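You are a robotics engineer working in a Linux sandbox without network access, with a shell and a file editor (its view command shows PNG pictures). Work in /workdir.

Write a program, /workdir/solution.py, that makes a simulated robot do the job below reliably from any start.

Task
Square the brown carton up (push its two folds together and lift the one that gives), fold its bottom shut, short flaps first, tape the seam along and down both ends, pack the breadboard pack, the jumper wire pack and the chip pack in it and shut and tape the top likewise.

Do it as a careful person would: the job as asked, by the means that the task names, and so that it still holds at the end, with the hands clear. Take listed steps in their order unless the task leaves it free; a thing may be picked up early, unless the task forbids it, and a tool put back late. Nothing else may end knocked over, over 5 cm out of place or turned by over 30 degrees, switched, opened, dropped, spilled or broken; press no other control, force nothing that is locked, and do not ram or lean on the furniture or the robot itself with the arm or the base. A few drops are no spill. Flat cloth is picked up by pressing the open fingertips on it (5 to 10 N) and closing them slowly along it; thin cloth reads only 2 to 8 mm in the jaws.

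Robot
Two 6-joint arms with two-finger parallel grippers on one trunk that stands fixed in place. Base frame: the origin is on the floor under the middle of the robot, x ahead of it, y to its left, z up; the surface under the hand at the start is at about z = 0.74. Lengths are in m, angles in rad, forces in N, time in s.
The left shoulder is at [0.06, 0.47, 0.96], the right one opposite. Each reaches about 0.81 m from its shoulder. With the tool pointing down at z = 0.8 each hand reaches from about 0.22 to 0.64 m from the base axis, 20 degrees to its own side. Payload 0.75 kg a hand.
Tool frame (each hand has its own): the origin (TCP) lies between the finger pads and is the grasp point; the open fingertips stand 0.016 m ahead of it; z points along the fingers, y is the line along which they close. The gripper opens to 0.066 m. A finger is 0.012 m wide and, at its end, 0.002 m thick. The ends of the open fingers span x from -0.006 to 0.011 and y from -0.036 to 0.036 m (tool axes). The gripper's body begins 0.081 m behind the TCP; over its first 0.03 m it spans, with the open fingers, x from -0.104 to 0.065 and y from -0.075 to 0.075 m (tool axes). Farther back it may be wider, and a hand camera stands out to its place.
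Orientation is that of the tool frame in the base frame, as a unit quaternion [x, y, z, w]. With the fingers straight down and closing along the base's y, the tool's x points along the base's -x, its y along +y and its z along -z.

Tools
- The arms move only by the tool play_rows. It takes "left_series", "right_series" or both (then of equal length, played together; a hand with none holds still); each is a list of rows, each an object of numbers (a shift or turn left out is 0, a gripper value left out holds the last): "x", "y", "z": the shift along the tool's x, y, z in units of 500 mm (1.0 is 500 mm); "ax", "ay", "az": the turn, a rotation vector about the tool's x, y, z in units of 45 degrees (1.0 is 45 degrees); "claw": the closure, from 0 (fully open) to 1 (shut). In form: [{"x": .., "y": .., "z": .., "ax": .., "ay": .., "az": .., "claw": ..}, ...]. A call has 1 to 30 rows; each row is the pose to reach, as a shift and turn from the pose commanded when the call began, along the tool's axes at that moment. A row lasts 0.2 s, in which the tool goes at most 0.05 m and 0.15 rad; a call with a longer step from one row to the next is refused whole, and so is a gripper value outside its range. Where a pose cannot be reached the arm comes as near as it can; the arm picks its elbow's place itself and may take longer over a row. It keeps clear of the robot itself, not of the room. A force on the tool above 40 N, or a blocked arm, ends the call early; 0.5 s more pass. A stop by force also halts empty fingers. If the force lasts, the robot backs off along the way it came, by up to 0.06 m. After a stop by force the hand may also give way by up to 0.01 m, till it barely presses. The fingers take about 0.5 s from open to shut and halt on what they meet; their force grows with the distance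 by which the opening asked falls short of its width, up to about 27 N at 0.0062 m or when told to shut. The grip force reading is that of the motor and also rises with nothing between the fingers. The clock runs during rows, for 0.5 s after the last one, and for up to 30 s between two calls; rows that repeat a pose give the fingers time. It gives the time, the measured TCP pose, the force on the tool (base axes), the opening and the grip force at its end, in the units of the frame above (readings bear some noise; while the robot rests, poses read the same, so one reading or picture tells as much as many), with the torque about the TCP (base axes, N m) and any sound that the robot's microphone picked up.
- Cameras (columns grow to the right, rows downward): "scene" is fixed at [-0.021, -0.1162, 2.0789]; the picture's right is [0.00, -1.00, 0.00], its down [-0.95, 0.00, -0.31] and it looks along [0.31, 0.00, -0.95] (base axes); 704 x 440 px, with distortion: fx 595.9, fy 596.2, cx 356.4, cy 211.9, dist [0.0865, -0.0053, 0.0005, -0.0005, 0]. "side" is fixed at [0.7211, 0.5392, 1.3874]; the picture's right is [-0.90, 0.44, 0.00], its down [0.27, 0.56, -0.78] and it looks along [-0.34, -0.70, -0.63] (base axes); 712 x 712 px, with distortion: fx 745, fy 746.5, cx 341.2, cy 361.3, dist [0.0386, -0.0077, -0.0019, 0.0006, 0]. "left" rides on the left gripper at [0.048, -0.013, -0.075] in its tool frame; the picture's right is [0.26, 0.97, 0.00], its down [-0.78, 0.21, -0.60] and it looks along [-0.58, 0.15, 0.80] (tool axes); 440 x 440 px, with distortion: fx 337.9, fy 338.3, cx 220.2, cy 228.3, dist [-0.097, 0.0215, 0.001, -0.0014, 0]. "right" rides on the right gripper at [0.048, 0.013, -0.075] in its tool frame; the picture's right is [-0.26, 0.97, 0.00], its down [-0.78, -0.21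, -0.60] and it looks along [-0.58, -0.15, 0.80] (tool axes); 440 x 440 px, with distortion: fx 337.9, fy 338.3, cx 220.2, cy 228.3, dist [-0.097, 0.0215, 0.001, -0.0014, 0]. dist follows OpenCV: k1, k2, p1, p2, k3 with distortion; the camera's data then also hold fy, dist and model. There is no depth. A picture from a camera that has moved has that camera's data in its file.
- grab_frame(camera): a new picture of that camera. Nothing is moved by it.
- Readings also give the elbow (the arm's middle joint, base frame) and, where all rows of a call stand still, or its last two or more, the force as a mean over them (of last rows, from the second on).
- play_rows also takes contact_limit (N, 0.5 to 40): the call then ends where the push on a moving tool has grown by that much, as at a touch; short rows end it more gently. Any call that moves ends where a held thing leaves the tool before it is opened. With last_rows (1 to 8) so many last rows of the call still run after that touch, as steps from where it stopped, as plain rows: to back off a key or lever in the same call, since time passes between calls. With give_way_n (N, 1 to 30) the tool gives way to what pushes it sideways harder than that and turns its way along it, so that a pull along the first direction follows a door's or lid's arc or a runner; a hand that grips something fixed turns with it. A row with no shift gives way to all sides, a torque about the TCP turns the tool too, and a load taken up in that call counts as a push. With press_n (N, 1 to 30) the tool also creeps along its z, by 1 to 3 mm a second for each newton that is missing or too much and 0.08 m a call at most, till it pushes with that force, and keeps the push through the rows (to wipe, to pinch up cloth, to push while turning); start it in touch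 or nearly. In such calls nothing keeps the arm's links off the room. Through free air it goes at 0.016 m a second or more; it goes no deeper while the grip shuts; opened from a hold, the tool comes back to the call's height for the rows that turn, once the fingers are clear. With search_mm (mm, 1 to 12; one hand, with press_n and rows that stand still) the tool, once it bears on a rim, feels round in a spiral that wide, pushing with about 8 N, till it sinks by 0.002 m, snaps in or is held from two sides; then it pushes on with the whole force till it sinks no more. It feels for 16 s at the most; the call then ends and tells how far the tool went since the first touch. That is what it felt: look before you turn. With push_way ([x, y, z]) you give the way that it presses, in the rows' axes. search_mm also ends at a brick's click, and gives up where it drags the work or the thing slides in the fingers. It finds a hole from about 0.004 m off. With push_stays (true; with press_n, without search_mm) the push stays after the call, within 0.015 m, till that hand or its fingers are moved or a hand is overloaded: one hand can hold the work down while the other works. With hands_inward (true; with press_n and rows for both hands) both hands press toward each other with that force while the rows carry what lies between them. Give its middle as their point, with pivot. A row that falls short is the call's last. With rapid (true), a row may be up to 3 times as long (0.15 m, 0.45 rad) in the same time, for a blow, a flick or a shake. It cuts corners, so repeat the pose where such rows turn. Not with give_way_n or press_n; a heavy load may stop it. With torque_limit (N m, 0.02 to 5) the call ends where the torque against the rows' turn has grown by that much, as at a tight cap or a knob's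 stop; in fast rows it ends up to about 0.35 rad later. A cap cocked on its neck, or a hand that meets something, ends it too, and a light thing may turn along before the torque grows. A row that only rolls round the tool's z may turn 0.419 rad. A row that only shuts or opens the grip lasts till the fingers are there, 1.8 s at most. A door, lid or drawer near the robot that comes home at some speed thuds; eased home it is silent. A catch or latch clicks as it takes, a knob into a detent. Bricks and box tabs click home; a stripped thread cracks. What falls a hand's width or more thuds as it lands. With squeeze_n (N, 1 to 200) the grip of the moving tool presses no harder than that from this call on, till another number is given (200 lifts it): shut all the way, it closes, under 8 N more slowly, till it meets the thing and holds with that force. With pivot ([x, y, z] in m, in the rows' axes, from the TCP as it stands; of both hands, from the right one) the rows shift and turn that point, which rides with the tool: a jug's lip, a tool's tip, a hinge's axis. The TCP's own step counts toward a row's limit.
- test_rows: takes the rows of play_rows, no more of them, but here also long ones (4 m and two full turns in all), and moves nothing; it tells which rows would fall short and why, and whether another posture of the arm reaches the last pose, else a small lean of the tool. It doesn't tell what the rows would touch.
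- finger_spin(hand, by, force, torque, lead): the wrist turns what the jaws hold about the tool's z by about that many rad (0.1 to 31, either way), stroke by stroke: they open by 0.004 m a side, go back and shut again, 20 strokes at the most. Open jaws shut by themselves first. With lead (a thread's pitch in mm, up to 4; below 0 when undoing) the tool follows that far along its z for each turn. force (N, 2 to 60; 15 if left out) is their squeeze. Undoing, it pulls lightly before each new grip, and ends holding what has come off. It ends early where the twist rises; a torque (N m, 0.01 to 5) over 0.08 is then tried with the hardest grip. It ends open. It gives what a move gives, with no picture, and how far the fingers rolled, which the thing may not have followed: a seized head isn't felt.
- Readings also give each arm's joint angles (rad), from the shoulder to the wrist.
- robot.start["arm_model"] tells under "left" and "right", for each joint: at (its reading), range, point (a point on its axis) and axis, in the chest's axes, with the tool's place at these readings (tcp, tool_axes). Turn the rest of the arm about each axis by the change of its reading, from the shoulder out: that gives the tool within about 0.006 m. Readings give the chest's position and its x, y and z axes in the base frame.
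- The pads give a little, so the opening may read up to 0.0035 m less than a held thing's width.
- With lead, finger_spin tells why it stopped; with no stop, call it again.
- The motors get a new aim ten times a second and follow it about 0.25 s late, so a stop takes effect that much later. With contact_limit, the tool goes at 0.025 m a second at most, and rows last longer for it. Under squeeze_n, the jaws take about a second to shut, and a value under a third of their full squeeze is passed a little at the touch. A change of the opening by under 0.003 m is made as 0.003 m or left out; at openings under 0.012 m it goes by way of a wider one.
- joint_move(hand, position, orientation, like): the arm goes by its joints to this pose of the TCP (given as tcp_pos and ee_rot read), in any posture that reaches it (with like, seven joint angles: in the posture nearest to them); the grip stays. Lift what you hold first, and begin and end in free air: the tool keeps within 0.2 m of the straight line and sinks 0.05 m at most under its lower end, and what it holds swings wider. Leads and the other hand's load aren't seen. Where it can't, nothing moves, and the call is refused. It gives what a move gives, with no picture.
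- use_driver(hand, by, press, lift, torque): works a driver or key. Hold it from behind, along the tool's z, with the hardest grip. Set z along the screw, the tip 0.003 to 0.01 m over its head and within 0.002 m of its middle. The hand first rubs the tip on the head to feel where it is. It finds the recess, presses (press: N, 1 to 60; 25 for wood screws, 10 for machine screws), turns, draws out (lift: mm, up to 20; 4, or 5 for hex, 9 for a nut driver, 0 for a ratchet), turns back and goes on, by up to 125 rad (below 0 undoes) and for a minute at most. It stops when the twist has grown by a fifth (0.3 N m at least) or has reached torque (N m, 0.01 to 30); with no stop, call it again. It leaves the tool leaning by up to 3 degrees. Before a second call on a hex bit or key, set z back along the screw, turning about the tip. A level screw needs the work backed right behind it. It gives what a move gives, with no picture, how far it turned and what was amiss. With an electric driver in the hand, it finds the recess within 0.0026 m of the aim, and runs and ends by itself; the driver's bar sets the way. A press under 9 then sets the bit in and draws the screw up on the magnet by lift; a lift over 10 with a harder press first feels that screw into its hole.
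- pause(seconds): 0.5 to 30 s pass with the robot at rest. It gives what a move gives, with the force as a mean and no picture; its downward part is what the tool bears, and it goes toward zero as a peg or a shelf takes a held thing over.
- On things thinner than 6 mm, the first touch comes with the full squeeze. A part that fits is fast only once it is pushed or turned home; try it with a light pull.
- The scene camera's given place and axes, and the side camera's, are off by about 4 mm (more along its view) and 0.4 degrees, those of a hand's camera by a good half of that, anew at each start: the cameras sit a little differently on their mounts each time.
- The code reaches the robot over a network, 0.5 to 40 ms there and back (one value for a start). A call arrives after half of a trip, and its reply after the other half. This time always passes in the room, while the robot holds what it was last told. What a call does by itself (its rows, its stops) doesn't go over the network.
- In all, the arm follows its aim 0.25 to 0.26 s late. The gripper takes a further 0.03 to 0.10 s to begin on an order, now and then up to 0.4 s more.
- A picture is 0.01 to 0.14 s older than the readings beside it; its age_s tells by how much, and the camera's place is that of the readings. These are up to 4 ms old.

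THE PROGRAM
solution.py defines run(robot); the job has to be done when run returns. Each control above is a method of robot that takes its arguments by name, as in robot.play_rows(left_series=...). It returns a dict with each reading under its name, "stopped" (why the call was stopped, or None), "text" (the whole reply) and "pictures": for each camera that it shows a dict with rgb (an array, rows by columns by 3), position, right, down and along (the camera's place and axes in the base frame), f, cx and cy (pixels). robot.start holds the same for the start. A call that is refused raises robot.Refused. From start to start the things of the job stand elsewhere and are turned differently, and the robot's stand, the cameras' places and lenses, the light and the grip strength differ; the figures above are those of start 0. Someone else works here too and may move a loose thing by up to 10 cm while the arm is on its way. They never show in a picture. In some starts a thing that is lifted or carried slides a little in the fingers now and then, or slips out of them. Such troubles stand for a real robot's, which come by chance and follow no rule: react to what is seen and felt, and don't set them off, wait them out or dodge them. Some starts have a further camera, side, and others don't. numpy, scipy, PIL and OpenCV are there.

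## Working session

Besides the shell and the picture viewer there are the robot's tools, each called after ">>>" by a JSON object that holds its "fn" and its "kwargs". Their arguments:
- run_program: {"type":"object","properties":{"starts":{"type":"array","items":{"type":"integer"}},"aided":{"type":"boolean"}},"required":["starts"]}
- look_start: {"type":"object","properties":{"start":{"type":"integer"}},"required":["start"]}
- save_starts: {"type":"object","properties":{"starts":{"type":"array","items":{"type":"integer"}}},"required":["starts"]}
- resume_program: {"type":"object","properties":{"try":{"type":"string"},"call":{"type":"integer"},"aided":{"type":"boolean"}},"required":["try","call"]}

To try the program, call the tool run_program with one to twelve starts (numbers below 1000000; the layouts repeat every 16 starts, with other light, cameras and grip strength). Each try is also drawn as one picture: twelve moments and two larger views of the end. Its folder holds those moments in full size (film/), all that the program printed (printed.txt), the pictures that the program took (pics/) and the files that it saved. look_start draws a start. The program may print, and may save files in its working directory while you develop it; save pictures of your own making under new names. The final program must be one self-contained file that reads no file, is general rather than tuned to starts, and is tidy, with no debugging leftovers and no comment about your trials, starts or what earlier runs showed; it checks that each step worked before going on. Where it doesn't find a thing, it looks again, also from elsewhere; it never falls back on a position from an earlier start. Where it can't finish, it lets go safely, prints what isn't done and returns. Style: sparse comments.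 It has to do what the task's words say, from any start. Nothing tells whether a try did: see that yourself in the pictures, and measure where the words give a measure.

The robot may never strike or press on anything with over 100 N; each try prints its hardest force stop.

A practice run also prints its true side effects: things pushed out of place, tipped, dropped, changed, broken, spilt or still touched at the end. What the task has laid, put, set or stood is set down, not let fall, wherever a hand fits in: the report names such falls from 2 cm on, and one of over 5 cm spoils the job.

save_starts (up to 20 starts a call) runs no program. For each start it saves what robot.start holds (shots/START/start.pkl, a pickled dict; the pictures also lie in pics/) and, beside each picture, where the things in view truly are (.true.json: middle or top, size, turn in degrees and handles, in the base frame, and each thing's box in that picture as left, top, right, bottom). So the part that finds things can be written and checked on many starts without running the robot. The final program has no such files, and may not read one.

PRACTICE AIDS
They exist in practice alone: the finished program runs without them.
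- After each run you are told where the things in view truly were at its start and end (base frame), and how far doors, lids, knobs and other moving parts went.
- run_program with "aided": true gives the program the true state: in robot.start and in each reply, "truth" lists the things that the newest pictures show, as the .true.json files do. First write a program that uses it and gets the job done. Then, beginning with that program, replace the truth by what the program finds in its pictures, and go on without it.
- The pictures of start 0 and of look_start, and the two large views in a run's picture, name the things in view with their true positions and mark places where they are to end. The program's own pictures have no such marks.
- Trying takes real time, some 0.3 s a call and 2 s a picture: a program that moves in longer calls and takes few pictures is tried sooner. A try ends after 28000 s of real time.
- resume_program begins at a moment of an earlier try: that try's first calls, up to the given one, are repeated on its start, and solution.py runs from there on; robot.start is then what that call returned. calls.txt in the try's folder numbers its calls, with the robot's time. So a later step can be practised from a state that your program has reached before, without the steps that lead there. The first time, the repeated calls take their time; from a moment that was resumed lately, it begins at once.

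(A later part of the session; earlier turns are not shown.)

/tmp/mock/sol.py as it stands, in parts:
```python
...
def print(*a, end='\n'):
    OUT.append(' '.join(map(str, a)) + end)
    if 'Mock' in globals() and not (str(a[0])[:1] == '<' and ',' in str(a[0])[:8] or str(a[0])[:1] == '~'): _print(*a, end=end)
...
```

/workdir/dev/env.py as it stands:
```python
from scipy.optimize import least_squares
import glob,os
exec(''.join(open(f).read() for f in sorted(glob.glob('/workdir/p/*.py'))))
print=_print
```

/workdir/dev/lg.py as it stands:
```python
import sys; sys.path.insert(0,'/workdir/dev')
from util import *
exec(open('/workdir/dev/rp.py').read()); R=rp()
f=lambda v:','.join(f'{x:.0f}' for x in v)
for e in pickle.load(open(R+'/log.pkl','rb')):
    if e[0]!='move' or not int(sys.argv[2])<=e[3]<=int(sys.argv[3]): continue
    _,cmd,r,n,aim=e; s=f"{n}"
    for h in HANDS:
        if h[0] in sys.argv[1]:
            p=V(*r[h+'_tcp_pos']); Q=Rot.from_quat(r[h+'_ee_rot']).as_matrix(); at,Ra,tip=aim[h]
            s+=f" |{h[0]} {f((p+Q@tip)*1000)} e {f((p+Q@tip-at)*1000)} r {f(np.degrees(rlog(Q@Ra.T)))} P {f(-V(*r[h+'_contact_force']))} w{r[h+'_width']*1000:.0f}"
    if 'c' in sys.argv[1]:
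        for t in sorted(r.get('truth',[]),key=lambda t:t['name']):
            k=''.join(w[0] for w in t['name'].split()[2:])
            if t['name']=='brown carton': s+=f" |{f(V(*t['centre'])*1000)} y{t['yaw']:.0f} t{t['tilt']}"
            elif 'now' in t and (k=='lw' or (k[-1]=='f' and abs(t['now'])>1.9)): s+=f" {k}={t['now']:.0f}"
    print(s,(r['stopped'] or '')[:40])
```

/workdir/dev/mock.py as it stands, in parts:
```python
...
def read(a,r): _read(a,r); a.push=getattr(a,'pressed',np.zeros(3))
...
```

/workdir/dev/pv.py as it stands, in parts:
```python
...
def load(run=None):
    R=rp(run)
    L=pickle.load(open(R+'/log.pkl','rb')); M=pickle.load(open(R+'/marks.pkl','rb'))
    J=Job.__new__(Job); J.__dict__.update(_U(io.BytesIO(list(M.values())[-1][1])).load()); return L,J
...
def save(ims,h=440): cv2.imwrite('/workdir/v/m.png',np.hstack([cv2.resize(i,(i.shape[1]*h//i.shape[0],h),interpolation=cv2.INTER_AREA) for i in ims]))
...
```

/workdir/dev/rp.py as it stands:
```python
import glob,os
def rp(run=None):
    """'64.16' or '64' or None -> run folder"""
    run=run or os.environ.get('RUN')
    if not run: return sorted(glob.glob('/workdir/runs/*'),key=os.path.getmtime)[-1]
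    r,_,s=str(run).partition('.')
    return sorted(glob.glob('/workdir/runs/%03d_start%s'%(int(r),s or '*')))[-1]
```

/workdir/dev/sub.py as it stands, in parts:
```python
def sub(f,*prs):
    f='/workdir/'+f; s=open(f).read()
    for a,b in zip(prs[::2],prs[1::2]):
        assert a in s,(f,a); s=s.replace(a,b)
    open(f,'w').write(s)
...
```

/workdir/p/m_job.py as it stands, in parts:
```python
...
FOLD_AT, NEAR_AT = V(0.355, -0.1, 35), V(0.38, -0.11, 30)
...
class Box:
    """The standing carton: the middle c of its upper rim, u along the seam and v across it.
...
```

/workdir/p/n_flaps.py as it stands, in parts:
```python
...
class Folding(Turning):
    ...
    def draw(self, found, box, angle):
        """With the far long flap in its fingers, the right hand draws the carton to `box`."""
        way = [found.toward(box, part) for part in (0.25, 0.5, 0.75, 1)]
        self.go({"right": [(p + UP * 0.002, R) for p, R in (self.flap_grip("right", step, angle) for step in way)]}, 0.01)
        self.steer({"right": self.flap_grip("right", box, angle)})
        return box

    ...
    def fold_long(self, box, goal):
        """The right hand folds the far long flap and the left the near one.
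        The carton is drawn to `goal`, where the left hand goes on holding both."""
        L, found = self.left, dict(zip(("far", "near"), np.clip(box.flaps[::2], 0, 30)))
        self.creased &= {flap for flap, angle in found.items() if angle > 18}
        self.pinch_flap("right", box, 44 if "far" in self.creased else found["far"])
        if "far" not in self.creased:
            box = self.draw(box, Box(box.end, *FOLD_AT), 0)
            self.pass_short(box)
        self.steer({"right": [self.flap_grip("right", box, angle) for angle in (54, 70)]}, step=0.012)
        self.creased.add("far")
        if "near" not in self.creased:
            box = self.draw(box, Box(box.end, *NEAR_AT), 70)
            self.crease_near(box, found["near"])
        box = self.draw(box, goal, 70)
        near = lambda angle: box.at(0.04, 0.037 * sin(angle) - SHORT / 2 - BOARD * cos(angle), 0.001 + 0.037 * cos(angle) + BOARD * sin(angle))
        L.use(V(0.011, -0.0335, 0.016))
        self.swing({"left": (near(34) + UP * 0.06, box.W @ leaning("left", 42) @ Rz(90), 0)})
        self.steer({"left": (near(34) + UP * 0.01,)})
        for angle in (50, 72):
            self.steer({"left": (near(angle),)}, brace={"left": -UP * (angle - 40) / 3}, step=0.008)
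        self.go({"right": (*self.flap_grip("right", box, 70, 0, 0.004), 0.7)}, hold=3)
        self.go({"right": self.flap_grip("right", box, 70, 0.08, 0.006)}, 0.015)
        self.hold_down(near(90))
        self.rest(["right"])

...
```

```bash
cd /workdir && python3 - <<'E'
exec(open('dev/sub.py').read())
sub('p/n_flaps.py','box = self.draw(box, Box(box.end, *NEAR_AT), 70)','box = self.draw(box, Box(box.end, *NEAR_AT), 62)')
E
python3 dev/mock.py dev/x5.py 6,11 2>&1 | tail -2 | cut -c1-700; ./mk dev/x5.py
```

```text
6 t=769 calls 462 pics 97 Not 340,-135 38.0 Not 340,-135 38.0 clear_table:lplatform=-6@44 clear_table:lchip=-0@45 long:lbox=1@189 long:rbox=-2@202 end_strip:rlean=-48@240 end_strip:rsing=6@240 end_strip:hands=8@250 load2:lbox=-2@376 long2:lbox=1@463 long2:rbox=-2@476 end_strip2:rlean=-48@513 end_strip2:rsing=6@513 end_strip2:hands=5@523 end_strip2:rplatform=8@530
11 t=746 calls 454 pics 96 Not 340,-135 38.0 Not 340,-135 38.0 clear_table:lplatform=6@32 square:rgun=-0@70 long:lbox=0@177 long:rbox=-2@193 end_strip:rlean=-48@231 end_strip:rsing=6@231 end_strip:hands=8@241 flip:rgun=3@302 load2:lbox=-2@367 long2:lbox=1@451 long2:rbox=-2@467 end_strip2:rlean=-48@504 end_strip2:rsing=6@504 end_strip2:hands=5@514 end_strip2:rplatform=8@521
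```

>>> {"fn": "run_program", "kwargs": {"starts": [51,52,53,54,55,56], "aided": true}}

```text
start 51: the program ran to its end; ended at 1104 s after 727 calls; force stops 0; side effects: none; picture: runs/088_start51/film.png
truly, at the start (base frame, m): brown carton middle [0.487, -0.042, 0.742], turned -73.0 degrees; breadboard pack middle [0.524, 0.144, 0.75], turned 2.0 degrees; brown carton inside top [0.444, -0.055, 0.813], turned -73.0 degrees; jumper wire pack middle [0.393, 0.122, 0.753], turned 4.0 degrees; chip pack middle [0.311, 0.037, 0.752], turned -98.0 degrees; brown carton left bottom flap middle [0.399, -0.038, 0.748], turned to 0.0 degrees (shut 90.0, open 0.0); brown carton left wall middle [0.478, -0.013, 0.748], turned to 2.0 degrees (shut 90.0, open 0.0); brown carton front bottom flap middle [0.404, -0.068, 0.742], turned to 0.0 degrees (shut 90.0, open 0.0); brown carton left top flap middle [0.556, 0.011, 0.748], turned to 0.0 degrees (shut 90.0, open 0.0); brown carton back bottom flap middle [0.446, -0.201, 0.751], turned to 0.0 degrees (shut 90.0, open 0.0); brown carton front top flap middle [0.569, -0.016, 0.742], turned to 0.0 degrees (shut 90.0, open 0.0); red meter lead middle [0.57, 0.408, 0.806]; black meter lead middle [0.577, 0.406, 0.806]; brown carton back wall middle [0.529, -0.176, 0.751], turned to 178.0 degrees (shut 90.0, open 0.0); red meter probe middle [0.596, 0.41, 0.806], turned -90.0 degrees
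truly, at the end (base frame, m): brown carton middle [0.398, -0.09, 0.792], turned -53.0 degrees; breadboard pack middle [0.358, -0.123, 0.755], turned 35.0 degrees; brown carton inside top [0.341, -0.134, 0.748], turned -53.0 degrees; jumper wire pack middle [0.349, -0.127, 0.778], turned 36.0 degrees; chip pack middle [0.34, -0.13, 0.803], turned 36.0 degrees; brown carton right top flap middle [0.381, -0.189, 0.839], turned to 90.0 degrees (shut 90.0, open 0.0); brown carton back top flap middle [0.315, -0.16, 0.843], turned to 90.0 degrees (shut 90.0, open 0.0); brown carton back wall middle [0.287, -0.181, 0.792], turned to 92.2 degrees (shut 90.0, open 0.0); brown carton right wall middle [0.404, -0.217, 0.792], turned to 87.8 degrees (shut 90.0, open 0.0); brown carton front top flap middle [0.37, -0.112, 0.843], turned to 90.3 degrees (shut 90.0, open 0.0); brown carton left top flap middle [0.303, -0.082, 0.839], turned to 90.0 degrees (shut 90.0, open 0.0); red tape gun middle [0.526, -0.429, 0.769], turned 32.0 degrees; brown carton left wall middle [0.281, -0.055, 0.792], turned to 87.8 degrees (shut 90.0, open 0.0); red meter lead middle [0.57, 0.408, 0.806]; brown carton back bottom flap middle [0.315, -0.16, 0.742], turned to 90.0 degrees (shut 90.0, open 0.0); black meter lead middle [0.577, 0.406, 0.806]
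truly, parts that move: brown carton left bottom flap turns from 90 (shut) to 0 (open) degrees: 0 at the start, 0 to 133.1 on the way, 89.7 at the end; brown carton left wall turns from 90 (shut) to 0 (open) degrees: 2 at the start, 2 to 135 on the way, 87.8 at the end; brown carton front bottom flap turns from 90 (shut) to 0 (open) degrees: 0 at the start, -1.1 to 90.3 on the way, 90 at the end; brown carton left top flap turns from 90 (shut) to 0 (open) degrees: 0 at the start, 0 to 130.5 on the way, 90 at the end; brown carton back bottom flap turns from 90 (shut) to 0 (open) degrees: 0 at the start, -0.2 to 90.3 on the way, 90 at the end; brown carton front top flap turns from 90 (shut) to 0 (open) degrees: 0 at the start, -6.1 to 90.4 on the way, 90.3 at the end; brown carton back wall turns from 90 (shut) to 0 (open) degrees: 178 at the start, 45 to 178 on the way, 92.2 at the end; brown carton back top flap turns from 90 (shut) to 0 (open) degrees: 0 at the start, -0.7 to 90.3 on the way, 90 at the end
!!@697 a move was stopped: stopped in row 29 (right hand): the held thing lef [('seal', 1794), ('end_strip', 1690), ('return_gun', 1520), ('swing', 38

start 52: the program ran to its end; ended at 911 s after 632 calls; force stops 0; side effects: none; picture: runs/088_start52/film.png
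truly, at the start (base frame, m): brown carton middle [0.365, -0.11, 0.742], turned -90.0 degrees; breadboard pack middle [0.568, 0.031, 0.75], turned -20.0 degrees; brown carton inside top [0.32, -0.11, 0.813], turned -90.0 degrees; jumper wire pack middle [0.395, 0.143, 0.753], turned -43.0 degrees; chip pack middle [0.402, 0.057, 0.752], turned -173.0 degrees; brown carton back wall middle [0.365, -0.25, 0.751], turned to 178.0 degrees (shut 90.0, open 0.0); brown carton back bottom flap middle [0.279, -0.25, 0.751], turned to 0.0 degrees (shut 90.0, open 0.0); brown carton back top flap middle [0.451, -0.25, 0.751], turned to 0.0 degrees (shut 90.0, open 0.0); brown carton left wall middle [0.365, -0.08, 0.748], turned to 2.0 degrees (shut 90.0, open 0.0); brown carton front bottom flap middle [0.279, -0.11, 0.742], turned to 0.0 degrees (shut 90.0, open 0.0); brown carton left bottom flap middle [0.283, -0.08, 0.748], turned to 0.0 degrees (shut 90.0, open 0.0); brown carton front top flap middle [0.451, -0.11, 0.742], turned to 0.0 degrees (shut 90.0, open 0.0); brown carton left top flap middle [0.447, -0.08, 0.748], turned to 0.0 degrees (shut 90.0, open 0.0); red tape gun middle [0.414, -0.461, 0.769], turned 10.0 degrees; red meter lead middle [0.57, 0.408, 0.806]; black meter lead middle [0.577, 0.406, 0.806]
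truly, at the end (base frame, m): brown carton middle [0.397, -0.095, 0.792], turned -54.0 degrees; breadboard pack middle [0.356, -0.127, 0.753], turned 36.0 degrees; brown carton inside top [0.339, -0.137, 0.748], turned -54.0 degrees; jumper wire pack middle [0.347, -0.131, 0.776], turned 36.0 degrees; chip pack middle [0.34, -0.135, 0.801], turned -144.0 degrees; red tape gun middle [0.418, -0.467, 0.769], turned 10.0 degrees; brown carton right top flap middle [0.378, -0.192, 0.839], turned to 90.0 degrees (shut 90.0, open 0.0); brown carton back top flap middle [0.311, -0.16, 0.843], turned to 89.9 degrees (shut 90.0, open 0.0); brown carton back wall middle [0.282, -0.181, 0.792], turned to 90.9 degrees (shut 90.0, open 0.0); brown carton right wall middle [0.4, -0.22, 0.792], turned to 89.1 degrees (shut 90.0, open 0.0); brown carton front top flap middle [0.369, -0.116, 0.843], turned to 90.3 degrees (shut 90.0, open 0.0); brown carton left top flap middle [0.301, -0.084, 0.839], turned to 90.0 degrees (shut 90.0, open 0.0); brown carton left wall middle [0.28, -0.056, 0.792], turned to 89.1 degrees (shut 90.0, open 0.0); brown carton back bottom flap middle [0.311, -0.16, 0.742], turned to 90.0 degrees (shut 90.0, open 0.0); red meter lead middle [0.57, 0.408, 0.806]; black meter lead middle [0.577, 0.406, 0.806]
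truly, parts that move: brown carton back wall turns from 90 (shut) to 0 (open) degrees: 178 at the start, 45 to 178 on the way, 90.9 at the end; brown carton back bottom flap turns from 90 (shut) to 0 (open) degrees: 0 at the start, -0.7 to 90.3 on the way, 90 at the end; brown carton back top flap turns from 90 (shut) to 0 (open) degrees: 0 at the start, -0.9 to 90.3 on the way, 89.9 at the end; brown carton left wall turns from 90 (shut) to 0 (open) degrees: 2 at the start, 2 to 135 on the way, 89.1 at the end; brown carton front bottom flap turns from 90 (shut) to 0 (open) degrees: 0 at the start, -0.7 to 90.3 on the way, 90 at the end; brown carton left bottom flap turns from 90 (shut) to 0 (open) degrees: 0 at the start, 0 to 130.7 on the way, 89.7 at the end; brown carton front top flap turns from 90 (shut) to 0 (open) degrees: 0 at the start, -3 to 90.4 on the way, 90.3 at the end; brown carton left top flap turns from 90 (shut) to 0 (open) degrees: 0 at the start, 0 to 131.1 on the way, 90 at the end

start 53: the program ran to its end; ended at 1578 s after 1203 calls; force stops 0; side effects: none; picture: runs/088_start53/film.png
truly, at the start (base frame, m): brown carton middle [0.49, -0.1, 0.742], turned -86.0 degrees; breadboard pack middle [0.521, 0.138, 0.75], turned -119.0 degrees; brown carton inside top [0.445, -0.103, 0.813], turned -86.0 degrees; jumper wire pack middle [0.341, 0.159, 0.753], turned 166.0 degrees; chip pack middle [0.329, 0.044, 0.752], turned -71.0 degrees; brown carton left bottom flap middle [0.405, -0.076, 0.748], turned to 0.0 degrees (shut 90.0, open 0.0); brown carton back bottom flap middle [0.414, -0.246, 0.751], turned to 0.0 degrees (shut 90.0, open 0.0); brown carton left wall middle [0.487, -0.069, 0.748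], turned to 2.0 degrees (shut 90.0, open 0.0); brown carton front bottom flap middle [0.404, -0.106, 0.742], turned to 0.0 degrees (shut 90.0, open 0.0); brown carton right bottom flap middle [0.42, -0.275, 0.744], turned to -0.0 degrees (shut 90.0, open 0.0); red meter lead middle [0.57, 0.408, 0.806]; black meter lead middle [0.577, 0.406, 0.806]; brown carton left top flap middle [0.57, -0.063, 0.748], turned to 0.0 degrees (shut 90.0, open 0.0); brown carton back wall middle [0.5, -0.239, 0.751], turned to 178.0 degrees (shut 90.0, open 0.0); brown carton right wall middle [0.503, -0.269, 0.744], turned to 2.0 degrees (shut 90.0, open 0.0); red meter probe middle [0.596, 0.41, 0.806], turned -90.0 degrees
truly, at the end (base frame, m): brown carton middle [0.39, -0.09, 0.792], turned -52.0 degrees; breadboard pack middle [0.346, -0.127, 0.755], turned -143.0 degrees; brown carton inside top [0.333, -0.134, 0.748], turned -52.0 degrees; jumper wire pack middle [0.341, -0.131, 0.778], turned -142.0 degrees; brown carton right top flap middle [0.374, -0.19, 0.839], turned to 90.0 degrees (shut 90.0, open 0.0); brown carton back top flap middle [0.308, -0.161, 0.843], turned to 90.0 degrees (shut 90.0, open 0.0); brown carton back wall middle [0.28, -0.182, 0.792], turned to 92.3 degrees (shut 90.0, open 0.0); brown carton right wall middle [0.397, -0.217, 0.792], turned to 87.7 degrees (shut 90.0, open 0.0); red tape gun middle [0.499, -0.437, 0.769], turned 28.0 degrees; brown carton left top flap middle [0.296, -0.083, 0.839], turned to 90.0 degrees (shut 90.0, open 0.0); brown carton front top flap middle [0.362, -0.112, 0.843], turned to 90.3 degrees (shut 90.0, open 0.0); brown carton left wall middle [0.273, -0.056, 0.792], turned to 87.7 degrees (shut 90.0,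 open 0.0); brown carton right bottom flap middle [0.374, -0.19, 0.745], turned to 89.7 degrees (shut 90.0, open 0.0); red meter lead middle [0.57, 0.408, 0.806]; brown carton back bottom flap middle [0.308, -0.161, 0.742], turned to 90.0 degrees (shut 90.0, open 0.0); black meter lead middle [0.577, 0.406, 0.806]
truly, parts that move: brown carton left bottom flap turns from 90 (shut) to 0 (open) degrees: 0 at the start, 0 to 135.2 on the way, 89.7 at the end; brown carton back bottom flap turns from 90 (shut) to 0 (open) degrees: 0 at the start, -0.4 to 90.4 on the way, 90 at the end; brown carton left wall turns from 90 (shut) to 0 (open) degrees: 2 at the start, 2 to 135 on the way, 87.7 at the end; brown carton front bottom flap turns from 90 (shut) to 0 (open) degrees: 0 at the start, -0.9 to 90.4 on the way, 90 at the end; brown carton right bottom flap turns from 90 (shut) to 0 (open) degrees: -0 at the start, -0 to 132.7 on the way, 89.7 at the end; brown carton left top flap turns from 90 (shut) to 0 (open) degrees: 0 at the start, 0 to 130.3 on the way, 90 at the end; brown carton back wall turns from 90 (shut) to 0 (open) degrees: 178 at the start, 45 to 178 on the way, 92.3 at the end; brown carton right wall turns from 90 (shut) to 0 (open) degrees: 2 at the start, 2 to 135 on the way, 87.7 at the end
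!!@260 a move was stopped: stopped in row 3 (right hand): the held thing left [('start_strip', 1662), ('take_gun', 1509)]
!!@487 a move was stopped: stopped in row 2 (left hand): the held thing left  [('<lambda>', 1824), ('stow', 1037)]
!!@644 a move was stopped: stopped in row 1 (right hand): the held thing left [('seal', 1794), ('end_strip', 1690), ('return_gun', 1521), ('swing', 38
!!@957 the tape gun does not lie as it should [('lay_out_gun', 1495)]
!!@1194 the tape gun does not lie as it should [('lay_out_gun', 1495)]

start 54: the program ran to its end; ended at 1678 s after 1154 calls; force stops 0; side effects: none; picture: runs/088_start54/film.png
truly, at the start (base frame, m): brown carton middle [0.311, -0.117, 0.742], turned -91.0 degrees; breadboard pack middle [0.513, 0.094, 0.75], turned -108.0 degrees; brown carton inside top [0.267, -0.116, 0.813], turned -91.0 degrees; jumper wire pack middle [0.334, 0.111, 0.753], turned 100.0 degrees; chip pack middle [0.224, 0.051, 0.752], turned 103.0 degrees; brown carton left wall middle [0.312, -0.087, 0.748], turned to 2.0 degrees (shut 90.0, open 0.0); brown carton left top flap middle [0.394, -0.089, 0.748], turned to 0.0 degrees (shut 90.0, open 0.0); brown carton back top flap middle [0.395, -0.259, 0.751], turned to 0.0 degrees (shut 90.0, open 0.0); brown carton back wall middle [0.308, -0.257, 0.751], turned to 178.0 degrees (shut 90.0, open 0.0); brown carton left bottom flap middle [0.23, -0.085, 0.748], turned to 0.0 degrees (shut 90.0, open 0.0); brown carton front top flap middle [0.398, -0.119, 0.742], turned to 0.0 degrees (shut 90.0, open 0.0); brown carton front bottom flap middle [0.225, -0.115, 0.742], turned to 0.0 degrees (shut 90.0, open 0.0); brown carton back bottom flap middle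 [0.222, -0.255, 0.751], turned to 0.0 degrees (shut 90.0, open 0.0); red tape gun middle [0.502, -0.425, 0.769], turned 23.0 degrees; red meter lead middle [0.57, 0.408, 0.806]; black meter lead middle [0.577, 0.406, 0.806]
truly, at the end (base frame, m): brown carton middle [0.347, -0.021, 0.792], turned -51.0 degrees; breadboard pack middle [0.307, -0.055, 0.753], turned 41.0 degrees; brown carton inside top [0.291, -0.067, 0.748], turned -51.0 degrees; jumper wire pack middle [0.299, -0.06, 0.776], turned -140.0 degrees; chip pack middle [0.293, -0.064, 0.801], turned -140.0 degrees; brown carton left top flap middle [0.252, -0.017, 0.839], turned to 90.0 degrees (shut 90.0, open 0.0); brown carton left wall middle [0.228, 0.01, 0.792], turned to 87.8 degrees (shut 90.0, open 0.0); brown carton front top flap middle [0.319, -0.044, 0.843], turned to 90.3 degrees (shut 90.0, open 0.0); brown carton right top flap middle [0.334, -0.121, 0.839], turned to 90.0 degrees (shut 90.0, open 0.0); brown carton back top flap middle [0.266, -0.094, 0.845], turned to 86.6 degrees (shut 90.0, open 0.0); brown carton right wall middle [0.357, -0.147, 0.792], turned to 87.8 degrees (shut 90.0, open 0.0); brown carton left bottom flap middle [0.252, -0.017, 0.745], turned to 89.7 degrees (shut 90.0, open 0.0); brown carton back wall middle [0.239, -0.116, 0.792], turned to 92.2 degrees (shut 90.0, open 0.0); red meter lead middle [0.57, 0.408, 0.806]; black meter lead middle [0.577, 0.406, 0.806]
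truly, parts that move: brown carton left wall turns from 90 (shut) to 0 (open) degrees: 2 at the start, 2 to 135 on the way, 87.8 at the end; brown carton left top flap turns from 90 (shut) to 0 (open) degrees: 0 at the start, 0 to 131.6 on the way, 90 at the end; brown carton back top flap turns from 90 (shut) to 0 (open) degrees: 0 at the start, -1.6 to 90.4 on the way, 86.6 at the end; brown carton back wall turns from 90 (shut) to 0 (open) degrees: 178 at the start, 45 to 178 on the way, 92.2 at the end; brown carton left bottom flap turns from 90 (shut) to 0 (open) degrees: 0 at the start, 0 to 135.7 on the way, 89.7 at the end; brown carton front top flap turns from 90 (shut) to 0 (open) degrees: 0 at the start, -1.4 to 90.4 on the way, 90.3 at the end; brown carton front bottom flap turns from 90 (shut) to 0 (open) degrees: 0 at the start, -0.4 to 90.4 on the way, 90 at the end; brown carton back bottom flap turns from 90 (shut) to 0 (open) degrees: 0 at the start, -0.5 to 90.4 on the way, 90 at the end
NOTE@91 left hand out of reach, approached as far as the arm can: row 4 (row 4: the arm would meet the robot's body; short by 0.006 m and 0.0 rad)
!!@91 a move was stopped: out of reach [('set_aside', 1020), ('drag', 896)]
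!!@704 a move was stopped: stopped in row 29 (right hand): the held thing lef [('seal', 1794), ('end_strip', 1690), ('return_gun', 1520), ('swing', 38
!!@740 a move was stopped: stopped in row 12 (right hand): the held thing lef [('start_strip', 1662), ('take_gun', 1510), ('swing', 387)]
!!@958 a move was stopped: stopped in row 5 (right hand): the held thing left [('start_strip', 1662), ('take_gun', 1510), ('swing', 387)]
NOTE@959 right hand out of reach, approached as far as the arm can: row 2 (row 2: the arm can't take that pose from this posture; short by 0.009 m an
!!@1106 a move was stopped: stopped in row 11 (right hand): the held thing lef [('seal', 1794), ('end_strip', 1690), ('return_gun', 1521), ('swing', 3
NOTE@1130 left hand out of reach, approached as far as the arm can: row 5 (row 5: the arm would meet the robot's body; short by 0.026 m and 0.0 rad)

start 55: the program ran to its end; ended at 931 s after 630 calls; force stops 0; side effects: none; picture: runs/088_start55/film.png
truly, at the start (base frame, m): brown carton middle [0.362, -0.149, 0.742], turned -113.0 degrees; breadboard pack middle [0.525, -0.008, 0.75], turned -11.0 degrees; brown carton inside top [0.321, -0.132, 0.813], turned -113.0 degrees; jumper wire pack middle [0.411, 0.019, 0.753], turned -162.0 degrees; chip pack middle [0.388, 0.096, 0.752], turned 8.0 degrees; brown carton left wall middle [0.374, -0.122, 0.748], turned to 2.0 degrees (shut 90.0, open 0.0); brown carton back wall middle [0.306, -0.278, 0.751], turned to 178.0 degrees (shut 90.0, open 0.0); brown carton left top flap middle [0.45, -0.154, 0.748], turned to 0.0 degrees (shut 90.0, open 0.0); brown carton front top flap middle [0.441, -0.184, 0.742], turned to 0.0 degrees (shut 90.0, open 0.0); brown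 carton back top flap middle [0.386, -0.312, 0.751], turned to 0.0 degrees (shut 90.0, open 0.0); brown carton left bottom flap middle [0.298, -0.089, 0.748], turned to 0.0 degrees (shut 90.0, open 0.0); brown carton front bottom flap middle [0.283, -0.115, 0.742], turned to 0.0 degrees (shut 90.0, open 0.0); brown carton back bottom flap middle [0.227, -0.244, 0.751], turned to 0.0 degrees (shut 90.0, open 0.0); brown carton right top flap middle [0.37, -0.338, 0.744], turned to -0.0 degrees (shut 90.0, open 0.0); red tape gun middle [0.499, -0.485, 0.769], turned 15.0 degrees
truly, at the end (base frame, m): brown carton middle [0.399, -0.094, 0.792], turned -53.0 degrees; breadboard pack middle [0.356, -0.128, 0.754], turned 37.0 degrees; brown carton inside top [0.342, -0.137, 0.748], turned -53.0 degrees; jumper wire pack middle [0.349, -0.132, 0.777], turned -143.0 degrees; chip pack middle [0.347, -0.132, 0.802], turned 36.0 degrees; brown carton right top flap middle [0.383, -0.193, 0.839], turned to 90.0 degrees (shut 90.0, open 0.0); brown carton back top flap middle [0.317, -0.163, 0.843], turned to 90.0 degrees (shut 90.0, open 0.0); brown carton back wall middle [0.288, -0.185, 0.792], turned to 92.3 degrees (shut 90.0, open 0.0); brown carton right wall middle [0.405, -0.22, 0.792], turned to 87.7 degrees (shut 90.0, open 0.0); red tape gun middle [0.502, -0.489, 0.769], turned 13.0 degrees; brown carton front top flap middle [0.371, -0.115, 0.843], turned to 90.3 degrees (shut 90.0, open 0.0); red meter lead middle [0.57, 0.358, 0.806]; brown carton left top flap middle [0.305, -0.086, 0.839], turned to 90.0 degrees (shut 90.0, open 0.0); black meter lead middle [0.577, 0.356, 0.806]; brown carton left wall middle [0.282, -0.058, 0.792], turned to 87.7 degrees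 (shut 90.0, open 0.0); brown carton back bottom flap middle [0.317, -0.163, 0.742], turned to 90.0 degrees (shut 90.0, open 0.0)
truly, parts that move: brown carton left wall turns from 90 (shut) to 0 (open) degrees: 2 at the start, 2 to 135 on the way, 87.7 at the end; brown carton back wall turns from 90 (shut) to 0 (open) degrees: 178 at the start, 45 to 178 on the way, 92.3 at the end; brown carton left top flap turns from 90 (shut) to 0 (open) degrees: 0 at the start, 0 to 130 on the way, 90 at the end; brown carton front top flap turns from 90 (shut) to 0 (open) degrees: 0 at the start, -2.5 to 90.4 on the way, 90.3 at the end; brown carton back top flap turns from 90 (shut) to 0 (open) degrees: 0 at the start, -0.8 to 90.4 on the way, 90 at the end; brown carton left bottom flap turns from 90 (shut) to 0 (open) degrees: 0 at the start, 0 to 135.5 on the way, 89.7 at the end; brown carton front bottom flap turns from 90 (shut) to 0 (open) degrees: 0 at the start, -0.6 to 90.3 on the way, 90 at the end; brown carton back bottom flap turns from 90 (shut) to 0 (open) degrees: 0 at the start, -0.5 to 90.4 on the way, 90 at the end

start 56: the program ran to its end; ended at 968 s after 671 calls; force stops 0; side effects: none; picture: runs/088_start56/film.png
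truly, at the start (base frame, m): brown carton middle [0.365, -0.11, 0.742], turned -90.0 degrees; breadboard pack middle [0.532, 0.141, 0.75], turned 54.0 degrees; brown carton inside top [0.32, -0.11, 0.813], turned -90.0 degrees; jumper wire pack middle [0.375, 0.053, 0.753], turned -130.0 degrees; chip pack middle [0.423, 0.187, 0.752], turned 165.0 degrees; brown carton left bottom flap middle [0.283, -0.08, 0.748], turned to 0.0 degrees (shut 90.0, open 0.0); brown carton front bottom flap middle [0.279, -0.11, 0.742], turned to 0.0 degrees (shut 90.0, open 0.0); brown carton back bottom flap middle [0.279, -0.25, 0.751], turned to 0.0 degrees (shut 90.0, open 0.0); brown carton left wall middle [0.365, -0.08, 0.748], turned to 2.0 degrees (shut 90.0, open 0.0); brown carton back wall middle [0.365, -0.25, 0.751], turned to 178.0 degrees (shut 90.0, open 0.0); brown carton left top flap middle [0.447, -0.08, 0.748], turned to 0.0 degrees (shut 90.0, open 0.0); brown carton front top flap middle [0.451, -0.11, 0.742], turned to 0.0 degrees (shut 90.0, open 0.0); brown carton back top flap middle [0.451, -0.25, 0.751], turned to 0.0 degrees (shut 90.0, open 0.0); red tape gun middle [0.414, -0.461, 0.769], turned 10.0 degrees; red meter lead middle [0.57, 0.408, 0.806]; black meter lead middle [0.577, 0.406, 0.806]
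truly, at the end (base frame, m): brown carton middle [0.397, -0.099, 0.792], turned -53.0 degrees; breadboard pack middle [0.36, -0.13, 0.754], turned 37.0 degrees; brown carton inside top [0.34, -0.142, 0.748], turned -53.0 degrees; jumper wire pack middle [0.353, -0.133, 0.776], turned -142.0 degrees; chip pack middle [0.344, -0.138, 0.801], turned -143.0 degrees; red tape gun middle [0.419, -0.466, 0.769], turned 8.0 degrees; brown carton right top flap middle [0.38, -0.197, 0.839], turned to 90.0 degrees (shut 90.0, open 0.0); brown carton back top flap middle [0.313, -0.167, 0.843], turned to 90.0 degrees (shut 90.0, open 0.0); brown carton back wall middle [0.285, -0.188, 0.792], turned to 91.5 degrees (shut 90.0, open 0.0); brown carton right wall middle [0.402, -0.225, 0.792], turned to 88.5 degrees (shut 90.0, open 0.0); brown carton front top flap middle [0.369, -0.12, 0.843], turned to 90.3 degrees (shut 90.0, open 0.0); brown carton left top flap middle [0.302, -0.09, 0.839], turned to 90.0 degrees (shut 90.0, open 0.0); brown carton left wall middle [0.279, -0.062, 0.792], turned to 88.5 degrees (shut 90.0, open 0.0); brown carton back bottom flap middle [0.313, -0.167, 0.742], turned to 90.0 degrees (shut 90.0, open 0.0); red meter lead middle [0.57, 0.408, 0.806]; black meter lead middle [0.577, 0.406, 0.806]
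truly, parts that move: brown carton left bottom flap turns from 90 (shut) to 0 (open) degrees: 0 at the start, 0 to 132.1 on the way, 89.7 at the end; brown carton front bottom flap turns from 90 (shut) to 0 (open) degrees: 0 at the start, -0.4 to 90.4 on the way, 90 at the end; brown carton back bottom flap turns from 90 (shut) to 0 (open) degrees: 0 at the start, -1.4 to 90.3 on the way, 90 at the end; brown carton left wall turns from 90 (shut) to 0 (open) degrees: 2 at the start, 2 to 135 on the way, 88.5 at the end; brown carton back wall turns from 90 (shut) to 0 (open) degrees: 178 at the start, 45 to 178 on the way, 91.5 at the end; brown carton left top flap turns from 90 (shut) to 0 (open) degrees: 0 at the start, 0 to 128.2 on the way, 90 at the end; brown carton front top flap turns from 90 (shut) to 0 (open) degrees: 0 at the start, -2.7 to 90.4 on the way, 90.3 at the end; brown carton back top flap turns from 90 (shut) to 0 (open) degrees: 0 at the start, -0.7 to 90.4 on the way, 90 at the end
!!@66 the fingers missed the jumper wire pack [('set_aside', 1015), ('pick', 956)]
```

```bash
cd /workdir; python3 dev/lat.py 88 | cut -c1-130; cat > dev/sh.sh <<'E'
#!/bin/sh
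# sh.sh RUN.START FROM N [width]: the dev log without roll lines
grep -v "^[~a-z]*<-\?[0-9]*,-\?[0-9]*,\|^    \|^Trying" /workdir/runs/0${1%.*}_start${1#*.}/dev.txt | sed -n "/$2/,\$p" | grep -v "^moved\|^STOP" | cut -c1-${4:-140} | head -$3
E
chmod +x dev/sh.sh; dev/sh.sh 88.53 "== close2" 40
```

```text
51 b b -3  -1/ -6/w18   1/ -1/w18  -1/ -8/w18  -2/  1/w18  -1/ -2/w18  -1/ -4/w18 ###### 1,-0,-0,-1,2,1
51 T b -1  -1/ -7/w21   6/  0/w16   8/-15/w32   6/ -8/w35   2/-14/w44   2/ -6/w46 ...... 1,-0,-0,-1,2,1
51 T b  0   7/-10/w21   6/  0/w18  -2/-12/w21  -4/ -4/w21  -5/ -6/w24  -6/ -4/w27 ###### 1,-0,-0,-1,2,1
52 b b -1  -3/ -8/w20  -3/  0/w20   0/ -6/w20  -1/ -7/w20  -1/ -3/w20   1/ -8/w20 ###### -0,-0,-0,1,2,-4
52 T b  1  -5/ -4/w20  -6/  0/w20  -2/ -6/w20  -2/ -5/w20  -1/ -6/w20   0/ -9/w20 ###### -0,-0,-0,1,2,-4
53 b b -3   2/ -2/w19   3/  0/w16   1/ -8/w16   0/ -3/w16   2/ -3/w16   2/ -4/w16 ###### -0,-0,-0,0,1,-2
53 T b -1   3/ -9/w19   4/  0/w19   7/ -7/w19   6/ -4/w19   8/ -5/w19  10/ -6/w21 ###### -0,-0,-0,0,1,-2
54 b b  1  -7/ -9/w39  -4/  0/w20  -8/-26/w39  -7/-17/w43  -7/ -5/w43  -9/-11/w43 ###### 0,-0,-0,-0,0,3
54 T b  1   0/ -8/w39   6/  0/w28  -1/-27/w55   0/-16/w55   1/-15/w55   4/-18/w55 ###... 0,-0,-0,-0,0,3
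54 T b  0   8/-13/w36  20/  1/w20   8/-19/w36   8/-12/w39  10/ -7/w43  13/ -6/w43 #####. 0,-0,-0,-0,0,3
54 T b  0   2/ -1/w39   3/  3/w36  -2/-12/w32 -10/-19/w43  -7/ -8/w47  -5/ -3/w47 #####. 0,-0,-0,-0,0,3
54 T b  3   5/-10/w43  20/ -8/w36  -6/ 26/w20  -5/ 37/w24  -3/ 50/w24  -4/ 63/w39 #####. 0,-0,-0,-0,0,3
55 b b -1  -6/ -8/w20  -4/  0/w18  -6/ -7/w20  -8/-11/w20  -4/  0/w20  -6/ -8/w20 ###### 0,-0,0,-1,-1,0
55 T b  0   4/ -8/w24   5/  0/w18   4/ -9/w24   6/-10/w28   5/-10/w32   8/ -5/w32 ###### 0,-0,0,-1,-1,0
56 b b -3  -2/ -4/w19   1/  0/w19  -2/-13/w19   0/ -1/w19  -1/ -3/w19  -3/ -7/w19 ###### 1,0,-1,-2,1,-1
56 T b -1   7/ -5/w16   6/  0/w16   9/ -6/w16   8/ -5/w19  10/ -2/w19  11/ -5/w19 ###### 1,0,-1,-2,1,-1
== close2 550
[top] 337,-137 y39 s90 90,90,90,90 T.............. err 2,1,1 <@592> bbf=90 btf=90 fbf=90 ftf=90 lbf=90 ltf=90 lw=88 rbf=90 rtf=90 | 390,-92,
<gun@595> ('528,-410', 'y28 s1') 
roller 0,0,0
thudSTOP@644 stopped in row 1 (right hand): the held thing left the tool; the comma
!!@644 a move was stopped: stopped in row 1 (right hand): the held thing left [('seal', 1794), ('end_strip', 1690), ('return_gun', 1521), ('
[top] 337,-136 y38 s90 90,90,90,90 T############## err 2,0,-0 <@663> bbf=90 btf=90 ftf=90 ltf=90 lw=88 rbf=90 rtf=90 | 390,-90,792 y-52 t90 
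<gun@666> ('508,-548', 'y2 s-1') true 462,-522,786 y4 t90 err 9,-16
<gun@686> None true 398,-443,786 y27 t90 err None
<gun@697> None true 398,-443,786 y27 t90 err None
nudged 724
<gun@727> ('463,-522', 'y6 s-1') true 415,-507,786 y4 t90 err 10,-8
<gun@747> None true 400,-449,786 y22 t90 err None
<gun@758> None true 400,-449,786 y22 t90 err None
nudged 785
<gun@789> None true 414,-514,786 y-2 t90 err None
<gun@793> None true 414,-514,786 y-2 t90 err None
nudged 821
<gun@829> None true 438,-447,786 y19 t90 err None
<gun@833> None true 438,-447,786 y19 t90 err None
nudged 860
<gun@863> ('466,-530', 'y4 s-1') true 419,-513,786 y1 t90 err 10,-8
<gun@883> None true 401,-450,786 y21 t90 err None
<gun@894> None true 401,-450,786 y21 t90 err None
nudged 921
<gun@925> None true 410,-515,786 y-2 t90 err None
<gun@929> None true 410,-515,786 y-2 t90 err None
nudged 957
!!@957 the tape gun does not lie as it should [('lay_out_gun', 1495)]
<gun@965> ('487,-464', 'y17 s-1') true 434,-451,786 y17 t90 err 14,-13
<gun@985> None true 397,-446,786 y25 t90 err None
<gun@996> None true 397,-446,786 y25 t90 err None
nudged 1023
<gun@1026> ('462,-521', 'y6 s-1') true 415,-508,786 y2 t90 err 9,-6
<gun@1046> None true 402,-449,786 y20 t90 err None
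<gun@1057> None true 402,-449,786 y20 t90 err None
nudged 1084
<gun@1088> None true 409,-513,786 y-2 t90 err None
<gun@1092> None true 409,-513,786 y-2 t90 err None
nudged 1120
```

```bash
cd /workdir && python3 - <<'E'
exec(open('/workdir/dev/pv.py').read())
L,J=load('88.53')
ims=[]
for cam,n in (('scene',697),('right',666),('right',697)):
    e=[e for e in L if e[0]=='pic' and e[2]==cam and e[1]<=n][-1]; im=e[4]['rgb'][...,::-1].astype(np.uint8); ims.append(im[:,300:] if cam=='scene' else im)
save(ims,380)
E
RUN=88.53 python3 dev/lg.py r 698 725 | cut -c1-110 | tail -14; dev/sh.sh 88.53 "nudged 1120" 14; python3 - <<'E'
import pickle
L=pickle.load(open('/workdir/runs/088_start53/log.pkl','rb'))
for e in L:
    if e[0]=='move' and (715<=e[3]<=724 or 1160<=e[3]<=1192):
        g=[t for t in e[2].get('truth',[]) if 'gun' in t['name']]
        if g: print(e[3],g[0]['centre'],g[0]['yaw'],g[0]['tilt'],g[0]['handles'], end=' || ' if e[3]%2 else '\n')
E
```

```text
711 |r 435,-413,878 e 1,-0,1 r 0,-2,-2 P 0,-0,-0 w0 
712 |r 436,-416,874 e 2,-1,1 r 0,-2,-1 P -0,-0,-1 w0 
713 |r 437,-418,870 e 2,-0,1 r 0,-2,-1 P 0,-1,-1 w0 
714 |r 437,-420,865 e 1,0,1 r 0,-2,-1 P -1,-0,-2 w0 
715 |r 438,-423,860 e 1,-0,1 r 0,-1,-1 P -1,-0,-1 w0 
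716 |r 439,-425,857 e 1,0,1 r 0,-2,-1 P -0,-1,-1 w0 
717 |r 441,-426,855 e 2,1,4 r 0,-2,-1 P 1,-1,-8 w0 
718 |r 440,-426,855 e -1,-0,-0 r 0,-1,-1 P 1,-0,-7 w0 
719 |r 445,-444,855 e -1,1,-0 r 0,-1,-1 P 0,-2,-9 w0 
720 |r 451,-465,855 e -0,0,-0 r -0,-1,-1 P 2,-2,-10 w0 
721 |r 456,-486,855 e 1,-1,-0 r 0,-1,-1 P 2,-2,-10 w0 
722 |r 460,-505,855 e -0,-1,-0 r -0,-1,-1 P 2,-3,-10 w0 
723 |r 460,-506,1040 e -0,-2,-0 r -0,-1,-2 P -1,1,2 w0 
724 |r 240,-452,1063 e -0,-2,3 r -0,-2,-2 P -2,-0,-2 w66 
nudged 1120
<gun@1124> None true 434,-447,786 y18 t90 err None
<gun@1128> None true 434,-447,786 y18 t90 err None
nudged 1156
<gun@1159> ('460,-488', 'y25 s-1') true 422,-497,767 y27 t176 err -0,4
<gun@1171> ('450,-451', 'y23 s-1') true 412,-458,767 y25 t176 err -1,3
turned 1182
<gun@1185> ('427,-404', 'y24 s1') true 397,-428,769 y23 t0 err 1,-1
!!@1194 the tape gun does not lie as it should [('lay_out_gun', 1495)]
<gun@1202> ('528,-411', 'y28 s1') true 499,-437,769 y28 t0 err 2,-1
715 [0.398, -0.443, 0.786] 27.0 90 [[0.317, -0.484, 0.758]] || 716 [0.398, -0.443, 0.786] 27.0 90 [[0.317, -0.484, 0.758]]
717 [0.4, -0.443, 0.786] 27.0 90 [[0.318, -0.484, 0.758]] || 718 [0.399, -0.443, 0.786] 27.0 90 [[0.318, -0.484, 0.758]]
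719 [0.403, -0.458, 0.786] 22.0 90 [[0.319, -0.491, 0.758]] || 720 [0.408, -0.474, 0.786] 16.0 90 [[0.32, -0.499, 0.758]]
721 [0.412, -0.491, 0.786] 10.0 90 [[0.323, -0.506, 0.758]] || 722 [0.416, -0.506, 0.786] 4.0 90 [[0.325, -0.512, 0.758]]
723 [0.415, -0.507, 0.786] 4.0 90 [[0.325, -0.512, 0.758]] || 724 [0.415, -0.507, 0.786] 4.0 90 [[0.325, -0.512, 0.758]]
1160 [0.422, -0.497, 0.767] 27.0 176 [[0.331, -0.523, 0.761]]
1161 [0.422, -0.497, 0.767] 27.0 176 [[0.331, -0.523, 0.761]] || 1162 [0.422, -0.497, 0.767] 27.0 176 [[0.331, -0.523, 0.761]]
1163 [0.422, -0.496, 0.767] 26.0 176 [[0.33, -0.52, 0.761]] || 1164 [0.413, -0.46, 0.768] 25.0 178 [[0.321, -0.483, 0.764]]
1165 [0.413, -0.459, 0.768] 25.0 178 [[0.321, -0.482, 0.764]] || 1166 [0.412, -0.458, 0.767] 25.0 176 [[0.32, -0.481, 0.761]]
1167 [0.412, -0.458, 0.767] 25.0 176 [[0.32, -0.481, 0.761]] || 1168 [0.412, -0.458, 0.767] 25.0 176 [[0.32, -0.481, 0.761]]
1170 [0.412, -0.458, 0.767] 25.0 176 [[0.32, -0.481, 0.761]]
1172 [0.412, -0.458, 0.767] 25.0 176 [[0.32, -0.481, 0.761]]
1173 [0.412, -0.458, 0.767] 25.0 176 [[0.32, -0.481, 0.761]] || 1174 [0.412, -0.458, 0.767] 25.0 176 [[0.32, -0.481, 0.761]]
1175 [0.412, -0.457, 0.767] 23.0 176 [[0.319, -0.478, 0.761]] || 1176 [0.459, -0.434, 0.944] 25.0 116 [[0.415, -0.436, 1.028]]
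1177 [0.329, -0.454, 0.952] -157.0 117 [[0.375, -0.453, 1.035]] || 1178 [0.422, -0.415, 0.938] 23.0 73 [[0.404, -0.441, 1.028]]
1179 [0.398, -0.427, 0.771] 23.0 4 [[0.319, -0.48, 0.765]] || 1180 [0.397, -0.428, 0.769] 23.0 0 [[0.318, -0.481, 0.769]]
1181 [0.397, -0.428, 0.769] 23.0 0 [[0.318, -0.481, 0.769]] || 1182 [0.397, -0.428, 0.769] 23.0 0 [[0.318, -0.481, 0.769]]
1184 [0.397, -0.428, 0.769] 23.0 0 [[0.318, -0.481, 0.769]]
1186 [0.397, -0.428, 0.769] 23.0 0 [[0.318, -0.481, 0.769]]
1187 [0.397, -0.428, 0.769] 23.0 0 [[0.318, -0.481, 0.769]] || 1188 [0.397, -0.428, 0.769] 23.0 0 [[0.318, -0.481, 0.769]]
1189 [0.397, -0.428, 0.769] 24.0 0 [[0.319, -0.481, 0.769]] || 1190 [0.499, -0.437, 0.77] 28.0 1 [[0.424, -0.495, 0.771]]
1191 [0.499, -0.437, 0.77] 28.0 0 [[0.424, -0.495, 0.771]] || 1192 [0.499, -0.437, 0.769] 28.0 0 [[0.424, -0.495, 0.769]]
```

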